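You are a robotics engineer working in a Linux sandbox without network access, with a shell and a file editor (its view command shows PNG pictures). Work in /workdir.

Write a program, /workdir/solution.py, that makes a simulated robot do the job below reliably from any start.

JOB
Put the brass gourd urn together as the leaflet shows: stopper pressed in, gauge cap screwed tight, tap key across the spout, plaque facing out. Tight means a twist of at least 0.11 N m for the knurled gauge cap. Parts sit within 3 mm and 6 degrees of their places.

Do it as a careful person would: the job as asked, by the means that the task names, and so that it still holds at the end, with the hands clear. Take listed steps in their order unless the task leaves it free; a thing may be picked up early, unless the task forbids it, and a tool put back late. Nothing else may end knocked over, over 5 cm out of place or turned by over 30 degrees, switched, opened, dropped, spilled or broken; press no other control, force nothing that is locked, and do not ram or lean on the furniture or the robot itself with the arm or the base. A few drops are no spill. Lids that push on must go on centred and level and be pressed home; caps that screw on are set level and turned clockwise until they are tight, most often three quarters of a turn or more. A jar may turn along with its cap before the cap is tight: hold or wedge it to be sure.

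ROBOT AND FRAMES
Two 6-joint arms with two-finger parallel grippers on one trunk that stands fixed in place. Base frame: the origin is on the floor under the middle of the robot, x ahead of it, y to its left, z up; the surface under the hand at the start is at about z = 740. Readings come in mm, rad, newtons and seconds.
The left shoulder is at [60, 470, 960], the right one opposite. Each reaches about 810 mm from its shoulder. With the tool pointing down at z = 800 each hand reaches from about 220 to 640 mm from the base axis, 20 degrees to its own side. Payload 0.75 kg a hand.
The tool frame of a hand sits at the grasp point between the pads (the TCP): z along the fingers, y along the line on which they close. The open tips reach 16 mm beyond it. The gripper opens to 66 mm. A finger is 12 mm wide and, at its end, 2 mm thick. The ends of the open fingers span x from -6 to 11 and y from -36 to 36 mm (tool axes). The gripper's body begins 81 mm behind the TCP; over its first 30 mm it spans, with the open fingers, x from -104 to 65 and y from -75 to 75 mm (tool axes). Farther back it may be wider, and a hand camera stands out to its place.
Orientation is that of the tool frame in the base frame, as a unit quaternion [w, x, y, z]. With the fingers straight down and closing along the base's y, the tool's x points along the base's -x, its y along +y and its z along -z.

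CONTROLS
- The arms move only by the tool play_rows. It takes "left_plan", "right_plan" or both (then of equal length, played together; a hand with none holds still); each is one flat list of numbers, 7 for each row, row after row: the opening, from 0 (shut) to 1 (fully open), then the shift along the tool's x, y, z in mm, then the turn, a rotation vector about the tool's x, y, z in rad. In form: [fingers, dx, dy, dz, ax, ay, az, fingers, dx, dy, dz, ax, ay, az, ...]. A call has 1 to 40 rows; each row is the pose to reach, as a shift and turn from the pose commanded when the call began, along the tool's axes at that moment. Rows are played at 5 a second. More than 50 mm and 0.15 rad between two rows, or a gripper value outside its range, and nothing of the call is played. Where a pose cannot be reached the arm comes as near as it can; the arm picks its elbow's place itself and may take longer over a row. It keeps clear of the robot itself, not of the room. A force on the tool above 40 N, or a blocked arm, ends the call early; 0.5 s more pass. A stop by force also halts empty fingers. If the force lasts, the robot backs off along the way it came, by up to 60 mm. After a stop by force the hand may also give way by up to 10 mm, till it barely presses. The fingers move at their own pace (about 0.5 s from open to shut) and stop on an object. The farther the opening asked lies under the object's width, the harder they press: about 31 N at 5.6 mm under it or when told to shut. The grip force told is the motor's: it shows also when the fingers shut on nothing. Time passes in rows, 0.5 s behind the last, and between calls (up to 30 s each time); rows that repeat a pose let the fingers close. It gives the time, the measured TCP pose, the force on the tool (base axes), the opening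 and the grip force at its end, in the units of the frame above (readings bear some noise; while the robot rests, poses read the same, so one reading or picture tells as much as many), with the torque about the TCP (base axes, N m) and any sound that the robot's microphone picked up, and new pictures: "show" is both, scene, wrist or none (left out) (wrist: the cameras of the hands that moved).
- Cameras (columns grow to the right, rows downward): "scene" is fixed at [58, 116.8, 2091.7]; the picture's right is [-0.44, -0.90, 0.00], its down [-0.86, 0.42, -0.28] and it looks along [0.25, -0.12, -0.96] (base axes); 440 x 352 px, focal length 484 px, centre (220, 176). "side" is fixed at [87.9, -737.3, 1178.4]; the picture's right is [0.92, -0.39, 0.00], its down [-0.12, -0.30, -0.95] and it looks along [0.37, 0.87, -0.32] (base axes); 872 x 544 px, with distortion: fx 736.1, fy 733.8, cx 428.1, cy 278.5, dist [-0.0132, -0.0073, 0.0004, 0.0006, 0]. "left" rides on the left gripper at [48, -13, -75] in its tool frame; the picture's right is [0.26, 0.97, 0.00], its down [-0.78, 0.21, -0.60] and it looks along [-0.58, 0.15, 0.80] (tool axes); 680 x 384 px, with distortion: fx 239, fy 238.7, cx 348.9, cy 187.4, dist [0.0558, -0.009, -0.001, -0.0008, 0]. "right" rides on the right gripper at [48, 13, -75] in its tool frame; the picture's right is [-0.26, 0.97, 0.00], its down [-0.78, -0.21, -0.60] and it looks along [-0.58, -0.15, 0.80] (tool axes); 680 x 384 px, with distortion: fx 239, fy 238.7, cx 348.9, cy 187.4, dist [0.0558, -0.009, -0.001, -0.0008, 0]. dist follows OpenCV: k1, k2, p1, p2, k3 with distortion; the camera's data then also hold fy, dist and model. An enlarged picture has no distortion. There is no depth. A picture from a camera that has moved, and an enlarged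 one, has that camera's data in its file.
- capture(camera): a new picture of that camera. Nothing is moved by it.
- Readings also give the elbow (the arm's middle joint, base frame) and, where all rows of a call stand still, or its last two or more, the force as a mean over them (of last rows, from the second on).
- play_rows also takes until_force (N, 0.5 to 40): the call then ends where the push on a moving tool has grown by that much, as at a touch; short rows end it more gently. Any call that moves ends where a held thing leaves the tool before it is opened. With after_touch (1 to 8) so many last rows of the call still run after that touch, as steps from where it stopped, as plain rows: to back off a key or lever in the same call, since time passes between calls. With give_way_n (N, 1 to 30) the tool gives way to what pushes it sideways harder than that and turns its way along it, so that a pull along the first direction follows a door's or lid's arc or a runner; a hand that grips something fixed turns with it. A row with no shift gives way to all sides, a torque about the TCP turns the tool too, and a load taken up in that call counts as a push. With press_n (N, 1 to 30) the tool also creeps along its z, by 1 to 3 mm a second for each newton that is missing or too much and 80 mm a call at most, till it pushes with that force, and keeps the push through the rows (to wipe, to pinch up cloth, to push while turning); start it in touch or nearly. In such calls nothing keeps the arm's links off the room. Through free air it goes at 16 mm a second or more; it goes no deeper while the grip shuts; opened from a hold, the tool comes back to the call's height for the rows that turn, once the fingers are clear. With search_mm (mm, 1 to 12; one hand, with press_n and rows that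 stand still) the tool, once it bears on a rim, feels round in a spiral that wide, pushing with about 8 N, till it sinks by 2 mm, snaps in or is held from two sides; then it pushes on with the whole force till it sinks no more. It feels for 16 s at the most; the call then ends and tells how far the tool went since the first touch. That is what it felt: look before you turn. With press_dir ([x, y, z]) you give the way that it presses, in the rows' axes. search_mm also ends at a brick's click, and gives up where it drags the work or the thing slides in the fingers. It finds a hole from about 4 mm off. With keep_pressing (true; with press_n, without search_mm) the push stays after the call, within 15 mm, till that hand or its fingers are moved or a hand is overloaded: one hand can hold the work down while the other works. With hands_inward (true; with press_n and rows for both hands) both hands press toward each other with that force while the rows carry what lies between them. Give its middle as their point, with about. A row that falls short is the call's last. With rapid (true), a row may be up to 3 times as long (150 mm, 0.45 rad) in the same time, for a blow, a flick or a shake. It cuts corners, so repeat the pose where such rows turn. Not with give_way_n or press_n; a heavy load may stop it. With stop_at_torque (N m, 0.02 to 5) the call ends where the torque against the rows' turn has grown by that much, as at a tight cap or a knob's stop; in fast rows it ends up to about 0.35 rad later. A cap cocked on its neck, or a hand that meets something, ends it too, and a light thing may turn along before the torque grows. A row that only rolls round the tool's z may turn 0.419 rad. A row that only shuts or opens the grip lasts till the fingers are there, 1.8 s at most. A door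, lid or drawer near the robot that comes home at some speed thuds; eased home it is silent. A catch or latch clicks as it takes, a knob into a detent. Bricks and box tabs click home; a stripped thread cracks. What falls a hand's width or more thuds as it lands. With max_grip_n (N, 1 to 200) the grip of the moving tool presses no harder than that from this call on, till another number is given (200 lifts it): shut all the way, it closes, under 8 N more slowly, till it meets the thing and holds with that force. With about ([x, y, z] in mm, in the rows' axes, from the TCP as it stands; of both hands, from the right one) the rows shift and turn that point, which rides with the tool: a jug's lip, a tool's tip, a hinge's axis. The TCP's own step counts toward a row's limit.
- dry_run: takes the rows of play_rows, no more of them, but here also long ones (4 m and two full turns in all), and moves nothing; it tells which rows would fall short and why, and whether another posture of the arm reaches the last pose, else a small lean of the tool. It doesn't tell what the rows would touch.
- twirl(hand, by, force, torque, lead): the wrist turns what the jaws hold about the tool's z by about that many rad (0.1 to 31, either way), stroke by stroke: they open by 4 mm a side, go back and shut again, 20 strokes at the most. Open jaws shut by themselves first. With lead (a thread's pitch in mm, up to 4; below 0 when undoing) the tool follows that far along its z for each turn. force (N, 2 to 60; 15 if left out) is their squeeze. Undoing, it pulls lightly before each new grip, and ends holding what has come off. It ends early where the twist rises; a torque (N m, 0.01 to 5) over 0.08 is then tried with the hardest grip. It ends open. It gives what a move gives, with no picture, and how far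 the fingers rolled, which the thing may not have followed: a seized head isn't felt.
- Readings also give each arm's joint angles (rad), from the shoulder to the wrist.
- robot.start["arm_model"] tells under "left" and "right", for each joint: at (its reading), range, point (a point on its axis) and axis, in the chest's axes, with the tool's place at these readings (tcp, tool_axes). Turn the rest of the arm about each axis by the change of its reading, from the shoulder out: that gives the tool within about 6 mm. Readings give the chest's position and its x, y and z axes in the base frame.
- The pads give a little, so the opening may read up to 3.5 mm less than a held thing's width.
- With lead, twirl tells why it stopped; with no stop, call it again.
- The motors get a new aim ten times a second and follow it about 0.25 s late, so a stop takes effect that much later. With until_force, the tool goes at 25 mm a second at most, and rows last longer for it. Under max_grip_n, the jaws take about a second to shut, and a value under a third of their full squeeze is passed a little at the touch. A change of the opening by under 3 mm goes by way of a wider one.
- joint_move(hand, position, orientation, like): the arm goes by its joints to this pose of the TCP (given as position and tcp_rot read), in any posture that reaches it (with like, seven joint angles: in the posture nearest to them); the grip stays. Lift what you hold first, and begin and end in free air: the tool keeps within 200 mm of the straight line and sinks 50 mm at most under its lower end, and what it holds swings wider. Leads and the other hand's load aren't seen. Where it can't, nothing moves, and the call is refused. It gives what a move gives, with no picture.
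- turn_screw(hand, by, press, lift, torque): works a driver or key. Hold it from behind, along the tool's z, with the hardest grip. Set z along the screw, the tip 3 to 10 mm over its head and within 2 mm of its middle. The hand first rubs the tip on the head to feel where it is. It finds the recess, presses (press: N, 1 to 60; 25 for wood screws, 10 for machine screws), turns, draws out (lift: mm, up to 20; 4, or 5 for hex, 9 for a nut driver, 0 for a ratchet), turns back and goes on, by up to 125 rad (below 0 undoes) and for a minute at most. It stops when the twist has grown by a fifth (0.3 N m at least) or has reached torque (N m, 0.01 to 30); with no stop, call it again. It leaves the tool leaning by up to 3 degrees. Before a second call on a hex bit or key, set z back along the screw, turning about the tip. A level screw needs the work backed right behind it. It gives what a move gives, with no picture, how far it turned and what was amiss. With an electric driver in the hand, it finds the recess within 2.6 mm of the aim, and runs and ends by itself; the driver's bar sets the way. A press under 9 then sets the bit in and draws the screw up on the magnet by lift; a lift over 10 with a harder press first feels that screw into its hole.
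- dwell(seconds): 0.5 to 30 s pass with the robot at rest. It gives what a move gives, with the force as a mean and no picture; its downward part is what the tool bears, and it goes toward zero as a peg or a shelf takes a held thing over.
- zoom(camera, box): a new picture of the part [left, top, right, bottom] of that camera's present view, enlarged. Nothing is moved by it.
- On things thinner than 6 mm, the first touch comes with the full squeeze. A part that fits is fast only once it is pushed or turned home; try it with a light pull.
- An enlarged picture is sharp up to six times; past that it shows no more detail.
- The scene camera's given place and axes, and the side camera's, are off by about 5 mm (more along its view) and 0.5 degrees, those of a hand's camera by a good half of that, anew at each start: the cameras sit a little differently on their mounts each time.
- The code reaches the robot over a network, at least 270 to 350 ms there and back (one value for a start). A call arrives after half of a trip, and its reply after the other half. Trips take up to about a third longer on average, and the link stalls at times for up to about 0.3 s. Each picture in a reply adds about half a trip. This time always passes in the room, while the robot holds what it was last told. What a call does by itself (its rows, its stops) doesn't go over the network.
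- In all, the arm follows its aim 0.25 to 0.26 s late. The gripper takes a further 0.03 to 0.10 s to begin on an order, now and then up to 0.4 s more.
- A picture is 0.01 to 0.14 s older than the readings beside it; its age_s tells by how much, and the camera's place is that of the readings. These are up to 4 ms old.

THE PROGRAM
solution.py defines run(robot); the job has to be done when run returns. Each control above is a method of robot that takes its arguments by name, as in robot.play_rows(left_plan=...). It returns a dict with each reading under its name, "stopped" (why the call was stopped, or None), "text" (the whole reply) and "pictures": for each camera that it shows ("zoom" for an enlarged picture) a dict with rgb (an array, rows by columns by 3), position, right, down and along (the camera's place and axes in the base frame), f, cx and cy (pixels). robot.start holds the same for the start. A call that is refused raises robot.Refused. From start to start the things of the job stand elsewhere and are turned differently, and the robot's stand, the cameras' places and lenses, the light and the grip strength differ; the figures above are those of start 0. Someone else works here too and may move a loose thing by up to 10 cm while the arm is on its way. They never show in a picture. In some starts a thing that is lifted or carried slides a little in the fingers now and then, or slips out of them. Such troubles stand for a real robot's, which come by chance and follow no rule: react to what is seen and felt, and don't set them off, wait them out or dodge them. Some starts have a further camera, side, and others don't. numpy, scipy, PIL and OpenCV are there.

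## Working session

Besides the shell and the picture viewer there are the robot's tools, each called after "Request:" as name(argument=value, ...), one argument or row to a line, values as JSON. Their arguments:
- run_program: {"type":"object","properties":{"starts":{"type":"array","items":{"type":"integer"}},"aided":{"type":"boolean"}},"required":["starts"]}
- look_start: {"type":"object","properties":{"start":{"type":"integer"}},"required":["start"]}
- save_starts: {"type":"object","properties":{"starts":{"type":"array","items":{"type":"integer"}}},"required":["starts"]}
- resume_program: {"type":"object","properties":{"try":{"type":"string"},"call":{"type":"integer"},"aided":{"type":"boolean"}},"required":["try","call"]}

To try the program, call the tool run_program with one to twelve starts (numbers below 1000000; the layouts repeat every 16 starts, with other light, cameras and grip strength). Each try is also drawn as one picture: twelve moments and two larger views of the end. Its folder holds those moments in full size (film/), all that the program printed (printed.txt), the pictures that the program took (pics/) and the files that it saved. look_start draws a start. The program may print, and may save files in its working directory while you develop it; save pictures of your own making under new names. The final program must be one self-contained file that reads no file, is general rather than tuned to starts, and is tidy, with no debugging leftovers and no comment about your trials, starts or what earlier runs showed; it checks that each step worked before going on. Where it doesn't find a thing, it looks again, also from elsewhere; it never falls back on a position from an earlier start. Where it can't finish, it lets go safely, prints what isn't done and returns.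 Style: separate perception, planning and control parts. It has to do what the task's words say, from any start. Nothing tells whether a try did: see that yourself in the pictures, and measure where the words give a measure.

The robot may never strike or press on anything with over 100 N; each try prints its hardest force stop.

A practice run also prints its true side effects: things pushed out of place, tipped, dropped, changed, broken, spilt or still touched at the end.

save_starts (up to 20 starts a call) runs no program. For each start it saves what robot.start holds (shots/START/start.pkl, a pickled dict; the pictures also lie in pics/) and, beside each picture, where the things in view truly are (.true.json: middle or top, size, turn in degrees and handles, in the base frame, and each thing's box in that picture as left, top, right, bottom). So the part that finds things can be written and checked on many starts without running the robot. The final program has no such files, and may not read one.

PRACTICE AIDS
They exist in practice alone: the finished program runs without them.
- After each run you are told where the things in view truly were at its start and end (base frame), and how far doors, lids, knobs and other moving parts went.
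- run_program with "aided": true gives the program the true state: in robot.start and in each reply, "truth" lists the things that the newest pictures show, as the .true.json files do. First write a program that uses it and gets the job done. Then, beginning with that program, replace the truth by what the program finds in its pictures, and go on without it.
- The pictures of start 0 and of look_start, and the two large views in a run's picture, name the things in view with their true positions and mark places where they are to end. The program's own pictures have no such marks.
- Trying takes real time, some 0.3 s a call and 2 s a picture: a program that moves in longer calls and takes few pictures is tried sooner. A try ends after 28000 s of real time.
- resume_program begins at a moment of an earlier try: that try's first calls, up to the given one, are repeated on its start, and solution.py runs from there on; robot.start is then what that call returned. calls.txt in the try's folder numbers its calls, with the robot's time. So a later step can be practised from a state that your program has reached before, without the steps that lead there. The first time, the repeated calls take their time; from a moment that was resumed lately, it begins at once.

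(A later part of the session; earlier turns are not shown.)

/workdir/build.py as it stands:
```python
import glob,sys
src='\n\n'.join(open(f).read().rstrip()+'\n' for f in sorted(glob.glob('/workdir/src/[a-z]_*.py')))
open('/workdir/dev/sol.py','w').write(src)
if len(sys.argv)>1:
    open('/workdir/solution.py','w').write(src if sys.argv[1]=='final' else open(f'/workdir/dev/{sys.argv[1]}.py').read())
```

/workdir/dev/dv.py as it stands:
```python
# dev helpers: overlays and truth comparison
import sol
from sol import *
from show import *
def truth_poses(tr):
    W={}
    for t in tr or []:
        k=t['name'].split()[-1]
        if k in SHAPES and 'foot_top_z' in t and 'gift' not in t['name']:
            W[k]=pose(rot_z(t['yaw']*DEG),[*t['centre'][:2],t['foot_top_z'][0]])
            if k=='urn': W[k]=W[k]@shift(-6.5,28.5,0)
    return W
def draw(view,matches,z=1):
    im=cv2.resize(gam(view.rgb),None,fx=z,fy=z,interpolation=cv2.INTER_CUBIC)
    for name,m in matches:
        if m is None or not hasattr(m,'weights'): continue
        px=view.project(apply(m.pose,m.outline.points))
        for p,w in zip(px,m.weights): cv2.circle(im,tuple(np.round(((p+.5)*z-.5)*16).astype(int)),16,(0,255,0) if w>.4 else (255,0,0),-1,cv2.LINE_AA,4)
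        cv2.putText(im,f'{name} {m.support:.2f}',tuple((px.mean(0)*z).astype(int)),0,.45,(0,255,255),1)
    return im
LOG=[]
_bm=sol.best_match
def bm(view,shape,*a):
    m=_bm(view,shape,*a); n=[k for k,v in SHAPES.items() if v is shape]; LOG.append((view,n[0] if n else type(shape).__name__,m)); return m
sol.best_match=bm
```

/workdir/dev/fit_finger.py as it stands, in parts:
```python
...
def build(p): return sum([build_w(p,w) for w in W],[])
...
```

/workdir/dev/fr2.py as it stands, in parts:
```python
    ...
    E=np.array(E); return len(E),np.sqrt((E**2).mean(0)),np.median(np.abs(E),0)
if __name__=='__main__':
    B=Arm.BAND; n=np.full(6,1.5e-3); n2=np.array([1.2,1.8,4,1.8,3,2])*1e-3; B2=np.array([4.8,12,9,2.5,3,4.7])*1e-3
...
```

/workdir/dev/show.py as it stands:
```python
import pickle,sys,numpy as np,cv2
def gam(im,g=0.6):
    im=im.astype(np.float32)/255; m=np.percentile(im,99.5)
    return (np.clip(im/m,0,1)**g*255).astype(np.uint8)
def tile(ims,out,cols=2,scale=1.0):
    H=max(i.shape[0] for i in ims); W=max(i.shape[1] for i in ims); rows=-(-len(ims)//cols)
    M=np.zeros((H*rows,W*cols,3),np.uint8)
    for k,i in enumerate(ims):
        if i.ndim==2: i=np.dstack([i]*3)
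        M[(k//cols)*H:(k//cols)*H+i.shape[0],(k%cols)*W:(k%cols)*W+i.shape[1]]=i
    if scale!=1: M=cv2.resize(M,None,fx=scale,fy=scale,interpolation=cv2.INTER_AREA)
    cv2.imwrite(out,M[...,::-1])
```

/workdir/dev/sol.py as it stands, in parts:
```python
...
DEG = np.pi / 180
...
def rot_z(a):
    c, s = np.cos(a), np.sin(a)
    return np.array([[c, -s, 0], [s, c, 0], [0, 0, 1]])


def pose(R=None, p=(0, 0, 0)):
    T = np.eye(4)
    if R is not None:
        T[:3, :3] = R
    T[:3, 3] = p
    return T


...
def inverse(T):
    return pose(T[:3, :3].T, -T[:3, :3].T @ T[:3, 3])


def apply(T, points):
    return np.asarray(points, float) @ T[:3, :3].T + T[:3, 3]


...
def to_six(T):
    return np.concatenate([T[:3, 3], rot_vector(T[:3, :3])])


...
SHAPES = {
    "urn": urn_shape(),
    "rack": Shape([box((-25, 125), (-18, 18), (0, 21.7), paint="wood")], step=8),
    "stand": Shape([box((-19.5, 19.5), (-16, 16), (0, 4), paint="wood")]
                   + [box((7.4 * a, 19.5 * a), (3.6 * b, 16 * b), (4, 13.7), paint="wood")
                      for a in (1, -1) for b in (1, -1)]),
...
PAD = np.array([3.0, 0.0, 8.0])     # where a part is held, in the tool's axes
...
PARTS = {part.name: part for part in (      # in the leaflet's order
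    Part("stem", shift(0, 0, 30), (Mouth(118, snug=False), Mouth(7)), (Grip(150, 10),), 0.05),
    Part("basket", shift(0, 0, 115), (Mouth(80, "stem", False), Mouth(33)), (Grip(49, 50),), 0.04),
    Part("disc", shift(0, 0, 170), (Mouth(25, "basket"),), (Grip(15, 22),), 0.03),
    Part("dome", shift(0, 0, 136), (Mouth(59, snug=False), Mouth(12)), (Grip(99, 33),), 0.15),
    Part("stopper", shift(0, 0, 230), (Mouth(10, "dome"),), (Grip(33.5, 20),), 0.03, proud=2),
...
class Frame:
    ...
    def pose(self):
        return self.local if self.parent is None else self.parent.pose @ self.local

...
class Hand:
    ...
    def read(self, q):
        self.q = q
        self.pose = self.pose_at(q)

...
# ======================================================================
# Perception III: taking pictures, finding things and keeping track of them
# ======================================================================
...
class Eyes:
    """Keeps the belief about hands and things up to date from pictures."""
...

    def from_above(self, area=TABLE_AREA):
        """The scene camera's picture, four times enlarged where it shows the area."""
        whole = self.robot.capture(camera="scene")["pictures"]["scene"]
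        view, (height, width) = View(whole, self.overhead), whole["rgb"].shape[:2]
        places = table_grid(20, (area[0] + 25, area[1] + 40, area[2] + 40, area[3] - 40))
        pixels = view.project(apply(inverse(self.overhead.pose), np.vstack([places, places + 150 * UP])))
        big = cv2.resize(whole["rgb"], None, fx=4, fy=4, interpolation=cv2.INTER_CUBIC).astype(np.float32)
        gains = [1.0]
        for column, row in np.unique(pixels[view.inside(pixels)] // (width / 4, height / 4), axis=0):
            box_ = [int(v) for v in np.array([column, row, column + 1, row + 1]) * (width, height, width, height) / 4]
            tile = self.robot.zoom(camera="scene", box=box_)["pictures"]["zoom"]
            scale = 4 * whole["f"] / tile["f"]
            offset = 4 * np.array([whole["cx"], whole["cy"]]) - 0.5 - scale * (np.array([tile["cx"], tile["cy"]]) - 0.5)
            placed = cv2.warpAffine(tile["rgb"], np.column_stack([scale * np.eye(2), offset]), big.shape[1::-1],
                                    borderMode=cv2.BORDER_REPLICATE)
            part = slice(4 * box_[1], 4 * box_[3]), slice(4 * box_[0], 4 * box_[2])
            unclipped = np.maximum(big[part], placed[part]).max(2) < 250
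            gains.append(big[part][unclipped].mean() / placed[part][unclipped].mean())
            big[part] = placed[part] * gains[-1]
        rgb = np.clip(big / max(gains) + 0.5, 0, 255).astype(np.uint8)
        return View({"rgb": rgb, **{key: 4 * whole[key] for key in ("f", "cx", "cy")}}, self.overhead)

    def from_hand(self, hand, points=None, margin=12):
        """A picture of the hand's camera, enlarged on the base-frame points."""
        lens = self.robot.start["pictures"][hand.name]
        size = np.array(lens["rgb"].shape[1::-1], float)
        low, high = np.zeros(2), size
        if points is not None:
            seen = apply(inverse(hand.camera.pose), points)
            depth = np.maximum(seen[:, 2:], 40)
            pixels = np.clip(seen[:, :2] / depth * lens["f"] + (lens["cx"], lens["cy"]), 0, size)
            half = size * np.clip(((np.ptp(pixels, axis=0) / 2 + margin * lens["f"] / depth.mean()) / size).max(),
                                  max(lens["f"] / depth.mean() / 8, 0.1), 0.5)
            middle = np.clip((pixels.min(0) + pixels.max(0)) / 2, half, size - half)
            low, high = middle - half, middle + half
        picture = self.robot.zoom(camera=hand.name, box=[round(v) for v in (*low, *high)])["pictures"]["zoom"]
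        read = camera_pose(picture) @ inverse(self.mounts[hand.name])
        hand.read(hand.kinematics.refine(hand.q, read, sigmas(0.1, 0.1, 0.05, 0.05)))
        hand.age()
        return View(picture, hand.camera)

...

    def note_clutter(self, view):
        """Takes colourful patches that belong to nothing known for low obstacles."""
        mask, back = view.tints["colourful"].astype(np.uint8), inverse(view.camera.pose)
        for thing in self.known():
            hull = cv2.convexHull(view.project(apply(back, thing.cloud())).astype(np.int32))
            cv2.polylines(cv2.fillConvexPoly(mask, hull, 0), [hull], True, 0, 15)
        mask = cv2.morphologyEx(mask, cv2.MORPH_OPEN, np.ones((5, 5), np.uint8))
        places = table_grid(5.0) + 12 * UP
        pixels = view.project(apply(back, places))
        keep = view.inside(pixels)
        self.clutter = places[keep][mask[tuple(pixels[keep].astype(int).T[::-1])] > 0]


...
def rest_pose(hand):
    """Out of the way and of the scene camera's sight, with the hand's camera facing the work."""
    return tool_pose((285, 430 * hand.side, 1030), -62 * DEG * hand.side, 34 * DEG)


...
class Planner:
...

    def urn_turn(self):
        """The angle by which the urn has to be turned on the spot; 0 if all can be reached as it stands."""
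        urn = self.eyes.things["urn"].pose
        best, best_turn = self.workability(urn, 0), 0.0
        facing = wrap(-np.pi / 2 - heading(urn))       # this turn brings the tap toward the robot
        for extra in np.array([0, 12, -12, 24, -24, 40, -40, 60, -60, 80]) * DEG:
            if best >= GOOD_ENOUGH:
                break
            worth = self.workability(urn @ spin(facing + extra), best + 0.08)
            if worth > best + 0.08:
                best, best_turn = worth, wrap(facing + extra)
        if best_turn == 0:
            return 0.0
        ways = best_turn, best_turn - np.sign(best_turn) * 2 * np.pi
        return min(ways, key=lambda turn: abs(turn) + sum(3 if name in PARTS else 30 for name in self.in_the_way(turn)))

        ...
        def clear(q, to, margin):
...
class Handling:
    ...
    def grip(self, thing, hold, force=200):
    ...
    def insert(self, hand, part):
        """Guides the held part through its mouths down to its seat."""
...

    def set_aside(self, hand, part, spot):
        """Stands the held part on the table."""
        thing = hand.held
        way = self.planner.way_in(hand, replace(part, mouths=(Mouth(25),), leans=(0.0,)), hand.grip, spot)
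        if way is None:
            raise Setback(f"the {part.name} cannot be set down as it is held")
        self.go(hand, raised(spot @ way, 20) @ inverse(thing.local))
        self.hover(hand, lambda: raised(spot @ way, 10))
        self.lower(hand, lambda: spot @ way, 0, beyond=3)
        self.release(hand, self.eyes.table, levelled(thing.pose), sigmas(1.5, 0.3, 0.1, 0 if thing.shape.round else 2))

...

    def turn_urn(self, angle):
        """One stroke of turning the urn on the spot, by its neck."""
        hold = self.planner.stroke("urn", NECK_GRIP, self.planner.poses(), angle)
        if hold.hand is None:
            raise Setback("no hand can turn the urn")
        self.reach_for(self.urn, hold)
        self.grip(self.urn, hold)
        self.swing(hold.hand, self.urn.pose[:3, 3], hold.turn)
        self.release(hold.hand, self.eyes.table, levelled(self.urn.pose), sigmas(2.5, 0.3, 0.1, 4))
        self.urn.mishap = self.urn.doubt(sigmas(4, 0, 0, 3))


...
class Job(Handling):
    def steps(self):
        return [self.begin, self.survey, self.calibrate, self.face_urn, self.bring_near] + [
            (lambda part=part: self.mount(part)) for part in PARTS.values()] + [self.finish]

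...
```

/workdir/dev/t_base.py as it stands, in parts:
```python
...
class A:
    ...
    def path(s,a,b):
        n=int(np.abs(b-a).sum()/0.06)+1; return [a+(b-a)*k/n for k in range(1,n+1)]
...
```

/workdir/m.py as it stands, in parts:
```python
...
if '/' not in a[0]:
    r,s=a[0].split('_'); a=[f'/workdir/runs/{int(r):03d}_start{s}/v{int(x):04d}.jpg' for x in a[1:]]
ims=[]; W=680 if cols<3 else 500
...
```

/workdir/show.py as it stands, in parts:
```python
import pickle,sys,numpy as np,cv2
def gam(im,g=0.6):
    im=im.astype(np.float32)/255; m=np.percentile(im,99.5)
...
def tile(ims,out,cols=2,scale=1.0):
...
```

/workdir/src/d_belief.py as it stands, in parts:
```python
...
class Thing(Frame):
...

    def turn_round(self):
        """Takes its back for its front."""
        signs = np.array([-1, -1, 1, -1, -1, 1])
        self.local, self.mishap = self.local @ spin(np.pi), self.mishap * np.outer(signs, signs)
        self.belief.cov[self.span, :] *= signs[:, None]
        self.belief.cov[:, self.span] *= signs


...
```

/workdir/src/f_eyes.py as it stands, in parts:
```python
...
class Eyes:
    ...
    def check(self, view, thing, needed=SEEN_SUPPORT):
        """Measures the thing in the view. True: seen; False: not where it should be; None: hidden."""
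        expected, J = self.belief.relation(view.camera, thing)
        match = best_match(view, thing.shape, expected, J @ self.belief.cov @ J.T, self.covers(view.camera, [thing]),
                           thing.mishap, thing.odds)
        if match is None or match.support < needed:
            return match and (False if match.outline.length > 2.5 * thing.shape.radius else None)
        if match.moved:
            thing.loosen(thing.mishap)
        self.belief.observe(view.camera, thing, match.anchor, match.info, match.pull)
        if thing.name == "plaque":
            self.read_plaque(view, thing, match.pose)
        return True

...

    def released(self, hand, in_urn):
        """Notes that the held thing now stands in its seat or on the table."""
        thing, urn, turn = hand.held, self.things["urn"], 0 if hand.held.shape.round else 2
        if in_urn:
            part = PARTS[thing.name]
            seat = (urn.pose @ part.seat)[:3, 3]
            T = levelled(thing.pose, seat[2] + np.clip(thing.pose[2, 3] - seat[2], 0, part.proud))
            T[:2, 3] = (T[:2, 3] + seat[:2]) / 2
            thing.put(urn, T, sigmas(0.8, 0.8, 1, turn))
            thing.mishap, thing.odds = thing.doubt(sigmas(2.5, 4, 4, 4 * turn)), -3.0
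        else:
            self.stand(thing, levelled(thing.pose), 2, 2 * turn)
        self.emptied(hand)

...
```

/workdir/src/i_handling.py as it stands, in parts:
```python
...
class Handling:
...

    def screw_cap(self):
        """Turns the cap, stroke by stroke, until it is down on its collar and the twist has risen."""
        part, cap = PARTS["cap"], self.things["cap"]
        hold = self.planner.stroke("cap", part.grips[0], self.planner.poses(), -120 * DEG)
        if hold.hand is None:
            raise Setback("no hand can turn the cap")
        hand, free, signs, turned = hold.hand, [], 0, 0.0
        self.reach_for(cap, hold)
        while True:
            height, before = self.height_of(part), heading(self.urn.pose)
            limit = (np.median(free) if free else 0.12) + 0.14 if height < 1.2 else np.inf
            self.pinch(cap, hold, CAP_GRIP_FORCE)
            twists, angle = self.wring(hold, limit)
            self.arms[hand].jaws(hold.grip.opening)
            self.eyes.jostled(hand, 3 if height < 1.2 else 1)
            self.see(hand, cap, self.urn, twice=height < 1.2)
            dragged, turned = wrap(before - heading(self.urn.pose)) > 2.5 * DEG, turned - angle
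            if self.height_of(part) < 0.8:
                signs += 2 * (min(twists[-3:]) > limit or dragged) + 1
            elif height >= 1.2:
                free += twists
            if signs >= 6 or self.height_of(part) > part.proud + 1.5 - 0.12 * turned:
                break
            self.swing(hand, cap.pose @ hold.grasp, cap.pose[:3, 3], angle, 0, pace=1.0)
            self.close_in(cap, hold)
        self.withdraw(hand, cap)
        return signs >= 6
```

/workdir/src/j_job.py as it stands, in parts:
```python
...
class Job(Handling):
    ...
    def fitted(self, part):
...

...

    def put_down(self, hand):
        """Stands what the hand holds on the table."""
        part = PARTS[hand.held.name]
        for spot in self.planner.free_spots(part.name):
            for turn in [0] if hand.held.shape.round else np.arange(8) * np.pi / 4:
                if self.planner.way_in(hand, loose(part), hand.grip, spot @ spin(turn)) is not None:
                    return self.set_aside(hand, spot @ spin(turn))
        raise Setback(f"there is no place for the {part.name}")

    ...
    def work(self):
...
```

```bash
cd /workdir && cat > dev/rig.py <<'E'
# dev wrapper: logging, overlays, checkpoints, recording for replay
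import sys; sys.path.insert(0,'/workdir/dev')
import sol
from sol import *
import dv, pickle, os, time, json, traceback, functools
np.set_printoptions(suppress=True,precision=1,linewidth=220)
OUT=open('log.txt','w',buffering=1) if '/runs/' in os.getcwd() else sys.stdout
class S: active=None; calls=0; depth=0; job=None; truth={}; t=0; views=0; ops=[]; inside=0; record=True; overlays=True; fresh={}
def log(*a): print(f'{S.calls:4d} '+' '*S.depth+' '.join(' '.join(map(str,a)).split()).replace('[ ','[').replace(' ]',']'),file=OUT)
class Rec:
    def __init__(s,r): s._r=r; s.start=r.start; s.Refused=r.Refused
    def __getattr__(s,n):
        if n.startswith('_'): raise AttributeError(n)
        def f(**k):
            S.calls+=1; r=getattr(s._r,n)(**k); S.t=r.get('t',S.t)
            if r.get('truth'):
                S.fresh={t['name'].split()[-1]:t for t in r['truth'] if 'gift' not in t['name']}; S.truth.update(S.fresh)
            if n in('zoom','capture'):
                (key,p),=r['pictures'].items(); f=os.path.abspath(f'p{S.calls:04d}.png'); cv2.imwrite(f,p['rgb'],[cv2.IMWRITE_PNG_COMPRESSION,1])
                S.ops.append(('pic',S.calls,key,f,{a:b for a,b in p.items() if a!='rgb'},S.fresh if r.get('truth') else {}))
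            if r.get('stopped'): log('STOPPED',r['stopped'])
            extra={k:v for k,v in r.items() if any(w in k for w in ('sound','short','heard'))}
            if extra: log('EXTRA',extra)
            return r
        return f
    def __getstate__(s): return dict(start={k:v for k,v in s.start.items()})
    def __setstate__(s,d): s.__dict__.update(d)
def six(T): v=to_six(T); return f'{v[:3]}{v[3:]/DEG}'
def flush():
    by={}
    for v,n,m in dv.LOG: by.setdefault(id(v),(v,[]))[1].append((n,m))
    for v,ms in by.values() if S.overlays else ():
        cv2.imwrite(f'{S.overlays if isinstance(S.overlays,str) else "."}/v{S.calls:04d}.jpg',dv.draw(v,ms)[...,::-1])
    txt=' '.join(f'{n}{m.support:.2f}'.replace('0.','.')+'!'*m.moved if m else f'{n}-' for _,n,m in dv.LOG); dv.LOG.clear(); return txt
def wrapm(cls,name,after=None,quiet=False):
    f=getattr(cls,name)
    @functools.wraps(f)
    def g(self,*a,**k):
        if not quiet: log(name,*[getattr(x,'name',None) or (f'{x.hand.name} q{x.quality:.2f} tilt{np.arccos(-x.grasp[2,2])/DEG:.0f} turn{x.turn/DEG:.0f}' if isinstance(x,Hold) and x.hand else f'{x:.2f}' if isinstance(x,float) else '') for x in a]); S.depth+=1
        try: r=f(self,*a,**k)
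        except Exception as e:
            if not quiet and not getattr(e,'told',0): log('!!',repr(e)); e.told=1
            raise
        finally: S.depth-=not quiet
        if after: after(self,r,*a,**k)
        return r
    setattr(cls,name,g)
def enc(x):
    if isinstance(x,Thing): return ('T',x.name)
    if isinstance(x,Hand): return ('H',x.name)
    if isinstance(x,View): return ('V',)
    if isinstance(x,(list,tuple)) and (not x or isinstance(x[0],Thing)): return ('L',[t.name for t in x])
    return ('X',x)
def record(cls,name):
    raw=cls.__dict__[name]; static=isinstance(raw,staticmethod); f=getattr(cls,name)
    def g(self,*a,**k):
        if not S.inside and S.record: S.ops.append(('op',S.calls,name,enc(self) if cls is Hand else None,[enc(x) for x in a],{n:enc(x) for n,x in k.items()}))
        S.inside+=1
        try: return f(*a,**k) if static else f(self,*a,**k)
        finally: S.inside-=1
    setattr(cls,name,g)
def true_centre(t):
    c=np.array(t['centre'],float)
    return c-rot_z(t['yaw']*DEG)@(6.5,-28.5,74) if t['name'].endswith('urn') else c
def error(E,t):
    """estimate minus truth, relative to the urn where near it"""
    if t.name not in S.fresh or 'urn' not in S.truth or t.name not in PARTS: return None
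    c=apply(t.pose,(0,0,t.shape.high[2]/2)); u=E.things['urn'].pose[:3,3]
    return (c-u)-(true_centre(S.fresh[t.name])-true_centre(S.truth['urn'])) if np.linalg.norm((c-u)[:2])<125 else None
def rel(E,t):
    p=PARTS.get(t.name)
    if not p: return ''
    D=inverse(E.things['urn'].pose@p.seat)@t.pose; s=''
    if np.linalg.norm(D[:2,3])<25: s=f' seat{D[:3,3]}{np.round(to_six(D)[3:]/DEG if not t.shape.round else (D[:2,2]/DEG)).astype(int)}'
    if isinstance(t.parent,Hand): s+=f' in{np.round(apply(t.local,(0,0,t.parent.grip.height))-PAD).astype(int)} t{np.arctan2(-t.local[0,2],-t.local[2,2])/DEG:.0f}/{t.local[1,2]/DEG:.0f}'
    e=error(E,t)
    return s+('' if e is None else f' e{e}')
def after_look(E,r,hand,wanted=(),points=None):
    b=getattr(S,'before',None); d=to_six(inverse(b)@hand.pose)
    log('look' if not wanted or hand is S.active else 'OTHER',flush(),f'dH{np.linalg.norm(d[:3]):.1f}',rel(E,wanted[0]) if wanted else '')
def after_pic(E,r,hand,*a,**k): S.before=hand.pose.copy()
for n in('look','gripped','released','lost','jostled','from_above','check','find','note_clutter'): record(Eyes,n)
record(Hand,'strain')
wrapm(Arm,'take',lambda A,r,*a: S.ops.append(('take',S.calls,A.hand.name,A.hand.q.copy(),A.hand.opening)),True)
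wrapm(Eyes,'look',after_look,True); wrapm(Eyes,'from_hand',after_pic,True)
wrapm(Eyes,'find',lambda E,r,v,n,*a,**k: log('find',n,r,E.things[n].pose[:3,3],' '.join(f'{m.support:.2f}' for _,_,m in dv.LOG[-5:] if m)) if not r or S.calls>40 else None,True)
wrapm(Eyes,'note_clutter',lambda *a: log('above',flush()) if S.calls>40 else flush(),True)
wrapm(Thing,'turn_round',lambda *a: log('plaque turned round'),True)
wrapm(Arm,'settle',lambda A,r,*a,**k: log('settle',r) if np.linalg.norm(r[:2])>1.2 or abs(r[2])>2.4 else None,True)
for n in ('pick','pinch','insert','release','set_aside','turn_urn','press','screw_cap','regain','survey','fetch','put_down','search','read_plaque','calibrate'):
    if hasattr(Job,n) and n!='pinch': wrapm(Job,n)
_see=Job.see
def see(self,hand,*a,**k): S.active=hand; return _see(self,hand,*a,**k)
Job.see=see
wrapm(Job,'lower',lambda J,r,*a,**k: log(f'lowered {r:.1f}'),True)
wrapm(Job,'wring',lambda J,r,h,l: log(f'wring {np.round(np.array(r[0])*100).astype(int)} lim{l:.2f} {r[1]/DEG:.0f}'),True)
wrapm(Job,'pinch',lambda J,r,t,h,*a: log('pinched',t.name,h.hand.opening) if abs(h.hand.opening-h.grip.width)>2.5 else None,True)
wrapm(Planner,'urn_turn',lambda P,r: log(f'urn_turn {r/DEG:.0f}'),True)
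_adv=Job.advance
def advance(self):
    pickle.dump((self,S.calls,S.ops,S.truth),open(f'state_{S.calls}.pkl','wb'))
    if S.calls>=S.stop or self.setbacks>=S.patience or S.until(self): log('dev stop'); raise KeyboardInterrupt
    try: return _adv(self)
    except Exception as e:
        if not getattr(e,'told',0): log('!!',repr(e))
        raise
Job.advance=advance
def load(robot,path):
    job,S.calls,S.ops,S.truth=pickle.load(open(path,'rb')); r=job.eyes.robot; r._r=robot; r.Refused=robot.Refused
    for t in job.things.values(): t.shape=SHAPES[t.name]
    return job
def main(robot,state=None,stop=99999,patience=5,until=lambda job: False,before=None):
    job=load(robot,state) if state else Job(Rec(robot)); t=time.time(); S.stop,S.patience,S.until=stop,job.setbacks+patience,until
    if before: before(job)
    try: job.work()
    except KeyboardInterrupt: pass
    except Exception: traceback.print_exc(file=OUT); print(traceback.format_exc()[-120:])
    pickle.dump((job.eyes.robot.start,S.ops),open('ops.pkl','wb'))
    log('end',f'sim {S.t} real {time.time()-t:.0f} setbacks {job.setbacks} left',[p.name for p in PARTS.values() if not job.fitted(p)]); return job
E
cat > dev/replay.py <<'E'
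# python dev/replay.py RUN_START [from to] : replays the estimator; log to stdout, overlays to /tmp/ov
import sys; sys.path.insert(0,'/workdir/dev')
import rig
from rig import *
class Fake:
    def __init__(s,start,pics): s.start,s.pics,s.k=start,pics,0
    def next(s,**k):
        _,S.calls,key,f,meta,truth=s.pics[s.k]; s.k+=1; S.fresh=truth; S.truth.update(truth)
        return {'pictures':{key:dict(meta,rgb=cv2.imread(f))}}
    zoom=capture=next
def folder(name): r,s=name.split('_'); return f'/workdir/runs/{int(r):03d}_start{s}'
def replay(name,first=0,last=1e9,each=None,cache=True):
    start,ops=pickle.load(open(folder(name)+'/ops.pkl','rb')); S.record=False; S.truth={}; S.calls=0
    pics=[o for o in ops if o[0]=='pic']; fake=Fake(start,pics); E=Eyes(fake); view=None; index={p[1]:k for k,p in enumerate(pics)}
    def dec(x):
        return E.things[x[1]] if x[0]=='T' else E.hands[x[1]] if x[0]=='H' else view if x[0]=='V' else [E.things[n] for n in x[1]] if x[0]=='L' else x[1]
    shown=S.overlays; out=rig.OUT
    for o in ops:
        if o[1]>last: break
        S.overlays=shown if o[1]>=first else False; rig.OUT=out if o[1]>=first else open('/dev/null','w')
        if o[0]=='take': h=E.hands[o[2]]; h.read(o[3]); h.opening=o[4]
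        elif o[0]=='op':
            _,S.calls,n,who,a,k=o; a=[dec(x) for x in a]; k={m:dec(x) for m,x in k.items()}
            if n in('look','from_above'): fake.k=index[S.calls+1]
            if n=='look' and a[0].held or n=='look' and not any(h.held for h in E.hands.values()) and np.linalg.norm((a[0].pose-rest_pose(a[0]))[:3,3])>40: S.active=a[0]
            if n=='find': a_=E.things[a[1]]; a_.known=False
            r=getattr(dec(who) if who else E,n)(*a,**k)
            if n=='from_above': view=r
            if each: each(E,n,a,r)
    rig.OUT=out; S.overlays=shown
    return E
if __name__=='__main__':
    os.makedirs('/tmp/ov',exist_ok=True); S.overlays='/tmp/ov'
    replay(sys.argv[1],*map(int,sys.argv[2:]))
E
cat > res.sh <<'E'
#!/bin/bash
# res.sh RUN_START CALL [python kwargs]: make solution.py resume from that checkpoint
d=/workdir/runs/$(printf %03d $((10#${1%_*})))_start${1#*_}
ls $d/state_$2.pkl >/dev/null || ls $d | grep state | tr '\n' ' '
cat > /workdir/dev/t_res.py <<F
import sys; sys.path.insert(0,'/workdir/dev')
import rig
def run(robot): rig.main(robot,'$d/state_$2.pkl',$3)
F
cd /workdir; python build.py t_res; basename $d
E
cat > lg.sh <<'E'
#!/bin/bash
# lg.sh RUN_START from to : compact log;  lg.sh RUN_START : outline only
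f=/workdir/runs/$(printf %03d $((10#${1%_*})))_start${1#*_}/log.txt
if [ -z "$2" ]; then grep -v -E "^ *[0-9]+ +(look|OTHER|lowered|release|insert|fetch|calibrate|wring|settle|read_plaque|press)" $f | sed -E 's/ +/ /g; s/^ //; s/ turn0//; s/pick //; s/Setback//' | cut -c1-${W:-140} | paste -s -d'|'
else awk -v a=$2 -v b=${3:-99999} '$1+0>=a && $1+0<=b' $f | sed -E 's/ +/ /g; s/^ //' | cut -c1-${W:-150}; fi
E
python build.py t_run && python -c "import sys; sys.path.insert(0,'dev'); import rig"
```

```text
(no output)
```

Request:
run_program(
  starts=[2,7],
  aided=true,
)

```text
start 2: the program ran to its end; ended at 546 s after 388 calls; force stops 0; side effects: none; picture: runs/033_start2/film.png
truly, at the start (base frame, mm): brass gourd urn middle [469.0, 20.0, 814.0], turned -63.0 degrees; riser stem middle [564.0, 232.0, 822.0], turned 3.0 degrees; herb basket middle [462.0, 226.0, 767.0], turned 177.0 degrees; spreader disc middle [351.0, 220.0, 748.0], turned 112.0 degrees; brass dome middle [446.0, -210.0, 792.0], turned 112.0 degrees; tap key middle [284.0, -125.0, 767.0], turned -90.0 degrees; sight tube middle [284.0, -225.0, 789.0], turned 90.0 degrees; red tea plaque middle [284.0, 60.0, 766.0], turned -90.0 degrees; brass stopper middle [277.0, -14.0, 759.0], turned -156.0 degrees; knurled gauge cap middle [350.0, -164.0, 758.0], turned -78.0 degrees; yellow packet middle [324.0, 305.0, 749.0], turned -86.0 degrees; green packet middle [409.0, 305.0, 749.0], turned -90.0 degrees; blue packet middle [494.0, 305.0, 749.0], turned -94.0 degrees; red gift box right front ear middle [339.0, 404.0, 741.0], turned to -0.0 degrees (shut 90.0, open 0.0); orange tin middle [579.0, 310.0, 749.0], turned -90.0 degrees; red gift box right side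 middle [434.0, 404.0, 741.0], turned to 0.0 degrees (shut 90.0, open 0.0)
truly, at the end (base frame, mm): brass gourd urn middle [469.0, 20.0, 814.0], turned -63.0 degrees; riser stem middle [490.0, 39.0, 852.0], turned -122.0 degrees; herb basket middle [490.0, 39.0, 882.0], turned 40.0 degrees; spreader disc middle [351.0, 220.0, 748.0], turned 112.0 degrees; brass dome middle [446.0, -210.0, 792.0], turned 112.0 degrees; tap key middle [284.0, -125.0, 767.0], turned -90.0 degrees; sight tube middle [284.0, -225.0, 789.0], turned 90.0 degrees; red tea plaque middle [284.0, 60.0, 766.0], turned -90.0 degrees; brass stopper middle [277.0, -14.0, 759.0], turned -156.0 degrees; knurled gauge cap middle [350.0, -164.0, 758.0], turned -78.0 degrees; red gift box right front ear middle [339.0, 404.0, 741.0], turned to -0.0 degrees (shut 90.0, open 0.0); red gift box inner wall middle [285.0, 530.0, 741.0], turned to -0.0 degrees (shut 90.0, open 0.0); red gift box wall top middle [313.0, 530.0, 741.0], turned to -0.0 degrees (shut 90.0, open 0.0); yellow packet middle [324.0, 305.0, 749.0], turned -86.0 degrees; red gift box front wall middle [341.0, 530.0, 741.0], turned to -0.0 degrees (shut 90.0, open 0.0); red gift box right side middle [434.0, 404.0, 741.0], turned to 0.0 degrees (shut 90.0, open 0.0)
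truly, parts that move: red gift box right front ear turns from 90 (shut) to 0 (open) degrees: -0 at the start, -0 to -0 on the way, -0 at the end; red gift box right side turns from 90 (shut) to 0 (open) degrees: 0 at the start, 0 to 0 on the way, 0 at the end; red gift box inner wall turns from 90 (shut) to 0 (open) degrees: -0 at the start, -0 to -0 on the way, -0 at the end; red gift box wall top turns from 90 (shut) to 0 (open) degrees: -0 at the start, -0 to -0 on the way, -0 at the end; red gift box front wall turns from 90 (shut) to 0 (open) degrees: -0 at the start, -0 to -0 on the way, -0 at the end; red gift box right back ear turns from 90 (shut) to 0 (open) degrees: 0 at the start, 0 to 0 on the way, 0 at the end; red gift box right lid wing turns from 90 (shut) to 0 (open) degrees: 0 at the start, 0 to 0 on the way, 0 at the end
Setback: the stem is not where it should be
Setback: the stem is not where it should be
Setback: no hand can fit the basket
Setback: no hand can fit the basket
Setback: no hand can fit the basket

start 7: the program ran to its end; ended at 523 s after 383 calls; force stops 0; side effects: gf peel is still touched; picture: runs/033_start7/film.png
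truly, at the start (base frame, mm): brass gourd urn middle [526.0, -9.0, 814.0], turned -96.0 degrees; riser stem middle [573.0, 168.0, 822.0], turned -2.0 degrees; herb basket middle [462.0, 191.0, 767.0], turned -115.0 degrees; spreader disc middle [324.0, -17.0, 748.0], turned 169.0 degrees; brass dome middle [603.0, -209.0, 792.0], turned 119.0 degrees; tap key middle [334.0, -125.0, 767.0], turned -90.0 degrees; sight tube middle [334.0, -225.0, 789.0], turned 90.0 degrees; red tea plaque middle [334.0, 60.0, 766.0], turned -90.0 degrees; brass stopper middle [424.0, -182.0, 759.0], turned 65.0 degrees; knurled gauge cap middle [405.0, -242.0, 758.0], turned -121.0 degrees; yellow packet middle [374.0, 305.0, 749.0], turned -86.0 degrees; green packet middle [459.0, 305.0, 749.0], turned -90.0 degrees; blue packet middle [544.0, 305.0, 749.0], turned -94.0 degrees; red gift box right front ear middle [389.0, 404.0, 741.0], turned to -0.0 degrees (shut 90.0, open 0.0); red gift box right side middle [484.0, 404.0, 741.0], turned to 0.0 degrees (shut 90.0, open 0.0); orange tin middle [629.0, 310.0, 749.0], turned -90.0 degrees
truly, at the end (base frame, mm): brass gourd urn middle [526.0, -9.0, 814.0], turned -96.0 degrees; riser stem middle [556.0, -7.0, 852.0], turned -31.0 degrees; herb basket middle [556.0, -7.0, 882.0], turned -162.0 degrees; spreader disc middle [557.0, -8.0, 918.0], turned -177.0 degrees; brass dome middle [603.0, -209.0, 792.0], turned 119.0 degrees; tap key middle [334.0, -125.0, 767.0], turned -90.0 degrees; sight tube middle [334.0, -225.0, 789.0], turned 90.0 degrees; red tea plaque middle [334.0, 60.0, 766.0], turned -90.0 degrees; brass stopper middle [424.0, -182.0, 759.0], turned 65.0 degrees; knurled gauge cap middle [405.0, -242.0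, 758.0], turned -121.0 degrees; orange tin middle [628.0, 311.0, 750.0], turned -90.0 degrees; red gift box right lid wing middle [669.0, 415.0, 741.0], turned to 0.0 degrees (shut 90.0, open 0.0); blue packet middle [544.0, 305.0, 749.0], turned -94.0 degrees; red gift box right back ear middle [577.0, 404.0, 741.0], turned to 0.0 degrees (shut 90.0, open 0.0); red gift box right side middle [484.0, 404.0, 741.0], turned to 0.0 degrees (shut 90.0, open 0.0); green packet middle [459.0, 305.0, 749.0], turned -90.0 degrees
truly, parts that move: red gift box right front ear turns from 90 (shut) to 0 (open) degrees: -0 at the start, -0 to -0 on the way, -0 at the end; red gift box right side turns from 90 (shut) to 0 (open) degrees: 0 at the start, 0 to 0 on the way, 0 at the end; red gift box inner wall turns from 90 (shut) to 0 (open) degrees: -0 at the start, -0 to -0 on the way, -0 at the end; red gift box wall top turns from 90 (shut) to 0 (open) degrees: -0 at the start, -0 to -0 on the way, -0 at the end; red gift box front wall turns from 90 (shut) to 0 (open) degrees: -0 at the start, -0 to -0 on the way, -0 at the end; red gift box right back ear turns from 90 (shut) to 0 (open) degrees: 0 at the start, 0 to 0 on the way, 0 at the end; red gift box right lid wing turns from 90 (shut) to 0 (open) degrees: 0 at the start, 0 to 0 on the way, 0 at the end
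Setback: the disc does not go in
Setback: stopped in row 6 (right hand): the held thing left the tool; the commanded pose is now the measured one
Setback: the disc is not where it should be
Setback: the disc is not where it should be
Setback: the disc is not where it should be
```

```bash
cd /workdir && ./lg.sh 33_2; ./lg.sh 33_2 30 200
```

```text
4 survey|29 urn_turn 0|29 stem left q0.97 tilt32|89 basket left q1.00 tilt28|149 stem left q0.97 tilt32|220 !! ('the stem is not where it should be')|220 regain|227 survey|242 above leaflet.85 urn.72 dome.88 rack.93 stand.69 basket.30 disc.81 stopper.81 cap.93 key.80 tube.79 plaque.75|285 !! ('the stem is not where it should be')|285 regain|292 survey|307 above leaflet.85 urn.71 dome.88 rack.93 stand.69 basket.30 disc.81 stopper.82 cap.93 key.82 tube.82 plaque.76|360 !! ('no hand can fit the basket')|360 regain|360 survey|375 above leaflet.85 urn.72 dome.88 rack.93 stand.69 basket.39 disc.81 stem.43 stopper.81 cap.93 key.82 tube.83 plaque.77|375 !! ('no hand can fit the basket')|375 regain|375 survey|388 above leaflet.86 urn.72 dome.88 rack.94 stand.69 basket.38 disc.80 stem.44 stopper.82 cap.94 key.82 tube.82 plaque.76|388 !! ('no hand can fit the basket')|388 dev stop|388 end sim 524.4 real 499 setbacks 5 left ['basket', 'disc', 'dome', 'stopper', 'key', 'tube', 'cap', 'plaque']
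34 look stem.79 dH1.6
35 OTHER urn.72 stem.93 basket.73 dH1.7
39 look stem.78 dH0.3
41 look stem.78 dH0.8
45 look stem.77 dH0.0 in[-1 0 -1] t32/0
46 OTHER urn.72 stem.87 basket.70 dH0.3 in[-1 0 -1] t32/0
46 insert left stem
48 look urn.72 stem.78 dome.82 dH0.4 seat[-1.8 -0.6 138.2][0 0] in[-1 0 -1] t32/0 e[0.6 0.3 0.7]
49 OTHER urn.74 stem.84 dH0.3 seat[-1.5 -0.8 137.7][0 0] in[-1 0 -1] t32/0 e[0.6 -0.1 0.2]
51 look urn.71 stem.79 dome.79 dH0.3 seat[-0.6 -1.3 122.][0 0] in[-1 0 -1] t32/0 e[0.1 -0.4 0.5]
52 OTHER urn.69 stem.78 dH0.2 seat[-0.6 -1.4 122.][0 0] in[-1 0 -1] t32/0 e[-0.1 -0.4 0.5]
56 look urn.80 stem.76 dome.77 dH0.4 seat[-1.1 -1.4 108.3][0 0] in[-1 0 -1] t32/0 e[-0.2 -0.3 -0.2]
56 lowered -4.7
60 look urn.81 stem.74 dome.82 dH0.3 seat[-1. -1.3 80.8][1 0] in[-1 0 -1] t33/0 e[-0. -0.5 0.3]
64 look urn.77 stem.75 dome.83 dH0.1 seat[-0. -0.4 59.6][0 0] in[-1 0 -1] t33/0 e[0.7 -0.6 0.1]
68 look urn.83 stem.82 dome.80 dH0.3 seat[0.1 -1.8 36.5][0 0] in[-1 0 -1] t33/0 e[-0.2 0. -0.]
71 look urn.83 stem.82 dome.80 dH0.3 seat[0.1 -1.8 19.2][-1 0] in[-1 0 -1] t33/0 e[0.2 -0.6 -0.3]
73 look urn.85 stem.78 dome.82 dH0.1 seat[-1.5 -1.1 11.7][-1 0] in[-1 0 -1] t33/0 e[0.2 0.2 0.2]
73 lowered -1.3
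74 look urn.85 stem.80 dome.81 dH0.1 seat[-1.7 -1.1 11.3][-1 0] in[-1 0 -1] t33/0 e[0.1 -0.7 -0.2]
75 OTHER urn.70 stem.71 basket.70 dH0.3 seat[-1.8 -1.1 11.3][-1 0] in[-1 0 -1] t33/0 e[0.1 -0.7 1.8]
83 look urn.85 stem.82 dome.78 dH0.3 seat[-0.5 0.6 1.5][0 0] in[-1 0 -1] t33/0 e[-0.1 -0.6 -0.]
83 lowered -0.5
85 look urn.82 stem.76 dome.80 dH0.1 seat[1.7 1.2 -0.2][-1 0] in[-1 0 -1] t33/0 e[0.9 -0.8 -0.7]
85 lowered -0.2
85 release left
88 look urn.79 stem.84 dome.74 dH0.8 seat[0.9 0.7 -0.1][0 0] e[0.5 -0.2 0.4]
89 OTHER urn.70 stem.75 basket.69 dH0.1 seat[0.9 0.7 -0.2][0 0] e[0.7 -0.4 0.3]
89 fetch basket
89 pick basket left q1.00 tilt28 turn0
92 look basket.81 dH0.5
93 OTHER urn.68 basket.66 dH0.2
95 settle [-0.9 -0.9 -1.7]
96 look basket.81 dH0.2
98 look basket.82 dH0.2
102 look basket.80 dH0.0 in[0 0 0] t28/1
103 OTHER urn.70 basket.72 dH0.1 in[0 0 0] t28/1
103 insert left basket
105 look urn.83 stem- dome.79 basket.78 dH0.2 seat[-0. -2.1 100.7][0 0] in[0 0 0] t28/1 e[-0.2 0.5 1.2]
106 OTHER urn.72 stem.80 basket.77 dH0.2 seat[0.5 -1.9 100.5][0 0] in[0 0 0] t28/1 e[0.3 0.1 1.]
109 look urn.83 stem- dome.77 basket.77 dH0.2 seat[-0.6 1.1 84.][0 0] in[0 0 0] t28/1 e[0.3 -0.6 0.5]
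110 OTHER urn.70 stem.83 basket.75 dH0.1 seat[-0.5 1. 83.9][0 0] in[0 0 0] t28/1 e[0.3 -0.6 0.4]
118 look urn.84 stem- dome.82 basket.76 dH0.4 seat[-0.1 1. 75.8][0 0] in[0 0 0] t28/1 e[0.3 0.1 0.3]
119 OTHER urn.70 stem.85 basket.77 dH0.1 seat[-0. 1. 75.8][0 0] in[0 0 0] t28/1 e[0.4 -0. 0.3]
119 lowered 0.8
123 look urn.78 stem- dome.80 basket.77 dH0.5 seat[-2.1 1.2 50.2][0 0] in[0 0 0] t28/1 e[-0.5 0. 0.7]
124 OTHER urn.71 stem- basket.75 dH0.1 seat[-1.6 1.4 49.7][0 0] in[0 0 0] t28/1 e[-0.1 -0.3 0.2]
127 look urn.83 stem- dome.78 basket.75 dH0.6 seat[-0.1 1.2 40.9][-1 -1] in[0 0 0] t28/1 e[0.1 0.6 0.4]
128 OTHER urn.70 stem- basket.69 dH0.0 seat[0.3 1.4 40.4][-1 -1] in[0 0 0] t28/1 e[0.5 -0.7 -0.1]
128 lowered 1.4
129 look urn.76 dome.79 basket.76 dH0.1 seat[-0.1 1.4 39.9][-1 -1] in[0 0 0] t28/1 e[0.3 -0.3 0.3]
130 OTHER urn.69 basket.70 dH0.1 seat[-0. 1.5 39.8][-1 -1] in[-1 0 0] t28/1 e[0.4 -0.4 0.3]
133 look urn.80 stem.85 dome.80 basket.77 dH0.2 seat[-0.8 -0.5 35.6][0 0] in[0 0 0] t28/1 e[-0.1 -0. 0.1]
134 OTHER urn.69 basket.67 dH0.1 seat[-0.7 -0.4 35.7][0 0] in[-1 0 0] t28/1 e[-0. -0. 0.2]
138 look urn.84 stem.38 dome.81 basket.76 dH0.6 seat[-0.9 -0.8 27.2][0 0] in[-1 0 0] t28/1 e[-0.4 -0.1 0.7]
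138 lowered -0.8
142 look urn.80 stem.51 dome.81 basket.77 dH0.2 seat[-0.8 -0.5 8.5][0 0] in[0 0 0] t28/1 e[-0.2 0.1 1.]
145 look urn.74 dome.82 basket.79 dH0.2 seat[-0.4 -0.7 0.7][0 0] in[-1 0 0] t28/1 e[-0.2 -0.3 0.2]
145 lowered 0.7
145 release left
148 look urn.81 stem.61 dome.79 basket.81 dH0.6 seat[-1.4 -0.6 0.3][0 0] e[0.4 0.6 0.8]
149 OTHER urn.70 stem.90! basket.76 dH0.0 seat[-1.1 -0.5 0.1][0 0] e[0.7 0.4 0.6]
149 fetch stem
149 pick stem left q0.97 tilt32 turn0
152 look urn.73 stem.66 basket.91 dH0.5 seat[-0.2 -0. 1.1][0 0] e[0.2 0.2 1.6]
153 OTHER urn.70 stem.87 basket.77 dH0.1 seat[-0.4 -0.5 1.1][0 0] e[0. 0.2 1.6]
157 look urn.74 stem.70 basket.85 dH0.3 seat[-0.5 -0.5 1.2][0 0] e[-0. 0.2 1.7]
161 look urn.85 stem.71 basket.79 dH0.2 seat[-0.5 -0.5 1.1][0 0] e[-0.1 0.2 1.6]
167 look stem.29 dH0.0 seat[-2.2 0.6 133.][0 0] in[1 0 2] t32/0 e[-0.9 1.2 4.5]
168 OTHER stem.62 basket.55! dH0.2 seat[-3.2 8.7 132.3][1 -3] in[0 0 3] t31/-2 e[1.5 4.9 -2.3]
168 insert left stem
170 look urn.41 stem.26 dH0.0 seat[-2.1 -0.5 136.6][0 0] in[0 0 3] t31/-2 e[3.7 -0.9 1.1]
171 OTHER urn.69 stem.67 basket.19 dH0.1 seat[-5.3 -6.3 135.9][1 2] in[1 0 3] t32/-0 e[-0.1 -0.6 0.3]
178 look urn.50 stem.23 dH0.6 seat[-0.2 0.4 123.6][0 0] in[1 0 3] t32/-0 e[0.1 -0.7 0.1]
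179 OTHER urn.71 stem.63 basket.64! dH0.0 seat[-0.5 0.4 124.][0 0] in[1 0 3] t32/-0 e[0.1 -0.5 0.5]
184 look urn.45 stem.22 dH0.2 seat[0.6 -0.2 112.6][0 0] in[1 0 3] t32/-0 e[0.1 -0.8 1.1]
185 OTHER urn.71 stem.63 basket.77! dH0.0 seat[0.2 -0. 113.][0 0] in[1 0 3] t32/-0 e[-0. -0.6 1.5]
185 lowered -0.0
189 look urn.42 stem.23 dH0.1 seat[-1.4 -0.8 85.7][0 0] in[1 0 3] t32/-0 e[-0.3 -0.8 1.2]
190 OTHER urn.74 stem.60 basket.52 dH0.0 seat[-1.5 -1. 85.3][0 0] in[1 0 3] t32/-0 e[-0.4 -0.8 0.8]
194 look urn.45 stem.23 basket.35 dH0.1 seat[-0.1 -0.4 63.][0 0] in[1 0 3] t32/-0 e[0.1 -0. 0.5]
195 OTHER urn.75 stem.59 basket.70! dH0.0 seat[-0.4 -0.6 64.][0 0] in[1 0 3] t32/-0 e[0. 0. 2.5]
199 look urn.47 stem.22 basket.26 dH0.5 seat[-1.5 0.6 39.3][-1 0] in[1 0 3] t32/-0 e[0.1 0.1 1.8]
200 OTHER urn.72 stem.55 basket.54 dH0.0 seat[-1.3 0.6 39.2][-1 0] in[1 0 3] t32/-0 e[0.2 -0. 1.7]
```

```bash
cd /workdir && ./lg.sh 33_7 | cut -c1-500; ./lg.sh 33_7 148 235 | sed -E 's/ dH[0-9.]+//; s/ (dome|urn)\.[0-9]+//g'
```

```text
4 survey|30 urn_turn 0|30 stem left q0.71 tilt53|138 basket left q0.85 tilt45|194 disc right q0.83 tilt45|199 plaque turned round|301 !! ('the disc does not go in')|301 regain|303 STOPPED stopped in row 6 (right hand): the held thing left the tool; the commanded pose is now the measured one|303 !! Stopped('stopped in row 6 (right hand): the held thing left the tool; the commanded pose is now the measured one')|303 regain|305 survey|321 find disc True [637.7 318.8 740.] 0.92 0.79 0.85 0.84 0.63|3
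148 look basket.73
150 look basket.75
153 look basket.73 in[1 0 1] t45/-0
154 OTHER basket.80 in[1 0 1] t45/-0
154 insert left basket
156 look stem- basket.74 seat[-1.5 -2.8 102.7][0 0] in[1 0 1] t45/-0 e[-1.5 2.5 -0.8]
157 OTHER stem.86 basket.80 seat[-0.6 -1.6 103.2][0 1] in[1 0 1] t45/-0 e[-0.3 1.4 -0.3]
160 look stem- basket.74 seat[-1.7 -0.6 82.7][0 0] in[1 0 1] t45/-0 e[-0.3 2.4 0.2]
161 OTHER stem.90 basket.78 seat[-1.4 -0.4 82.7][0 0] in[1 0 1] t45/-0 e[-0.1 2.1 0.2]
166 look stem- basket.73 seat[-0.7 -1. 73.5][0 0] in[1 0 1] t45/-0 e[0.2 1.5 0.]
167 OTHER stem.90 basket.79 seat[-0.5 -1.3 73.6][0 0] in[1 0 1] t45/-0 e[-0.2 1.3 0.1]
167 lowered -1.4
172 look stem- basket.73 seat[-0.1 -1.4 45.2][-1 0] in[1 0 1] t45/-0 e[-0.5 1.2 -0.3]
173 OTHER stem- basket.73 seat[0. -1.1 44.5][-1 0] in[1 0 1] t45/-0 e[-0.3 1.1 -0.]
175 look stem- basket.73 seat[-0.4 -0.7 41.3][-1 0] in[1 0 1] t45/-0 e[-0.9 1.4 -0.2]
176 OTHER stem- basket.67 seat[-0.2 -0.5 40.7][-1 0] in[1 0 1] t45/-0 e[-0.7 1.2 -0.8]
176 lowered 1.7
177 look basket.73 seat[-0.6 -0.6 40.2][-1 0] in[1 0 1] t45/-0 e[-0.7 0.6 -0.3]
178 OTHER basket.69 seat[-0.5 -0.6 40.1][-1 0] in[1 0 1] t45/-0 e[-0.7 0.6 -0.4]
183 look stem- basket.70 seat[-0.3 -1.2 26.8][-1 0] in[1 0 1] t45/-0 e[-0.3 1.3 0.3]
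183 lowered -1.2
187 look stem.72 basket.69 seat[-0.1 -1.1 7.9][-1 0] in[1 0 1] t45/-0 e[-1.2 1.1 0.4]
190 look stem.79 basket.70 seat[1. 1.1 0.4][-1 0] in[1 0 1] t45/-0 e[-1.2 0.8 -0.1]
190 lowered 0.4
190 release left
193 look stem.58 basket.70 seat[0.6 0.6 0.4][0 0] e[-1.4 1.8 0.9]
194 OTHER basket.76 seat[1.1 1.3 -0.3][0 0] e[-0.8 1.2 0.2]
194 fetch disc
194 pick disc right q0.83 tilt45 turn0
199 plaque turned round
199 look plaque.75 stand.51 disc.71
200 OTHER plaque.77 stand.63 disc.69
203 look stand.63 disc.69
205 look stand.68 disc.73
209 look plaque.75 stand.59 disc.78 in[0 0 1] t45/-0
210 OTHER plaque.76 stand.62 disc.72 stopper.85 in[0 0 1] t45/-0
210 insert right disc
212 look stem.58 basket.91 disc.91! seat[-0.1 4.5 37.6][0 0] in[7 0 6] t46/-0 e[-1.5 1.1 0.1]
213 OTHER stem.70 basket.70 disc.77 seat[-0.5 5.3 37.2][0 0] in[7 0 7] t46/-0 e[-0.5 1.4 -0.3]
216 look basket.92 disc.91 seat[1.9 1. 31.1][0 1] in[7 0 7] t46/-0 e[-0. 1.5 -0.4]
217 OTHER stem.58 basket.69 disc.76 seat[1.9 1. 31.3][0 1] in[7 0 7] t46/-0 e[0. 1.5 -0.2]
224 look basket.87 disc.89 seat[1.5 2.5 22.8][1 0] in[7 0 7] t46/-0 e[-0.6 1.7 0.3]
224 lowered 2.8
227 look basket.78 disc.89 seat[0.6 2.6 15.8][2 0] in[7 0 7] t46/-0 e[0.5 0.4 -0.7]
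227 lowered 15.8
229 look stem.86 basket.94! disc.90 seat[-0.3 3.8 38.4][1 0] in[7 0 6] t46/-0 e[-1. 2.3 -1.1]
230 OTHER stem.81 basket.71 disc.77 seat[-0.3 3.7 39.4][1 1] in[7 0 6] t46/-0 e[-1. 2.3 -0.1]
233 look basket.93 disc.90 seat[-0.7 -1. 29.9][0 1] in[7 0 6] t46/-0 e[-0.7 2.3 0.4]
234 OTHER basket.71 disc.76 seat[-0.7 -0.9 30.1][0 1] in[7 0 6] t46/-0 e[-0.6 2.3 0.6]
```

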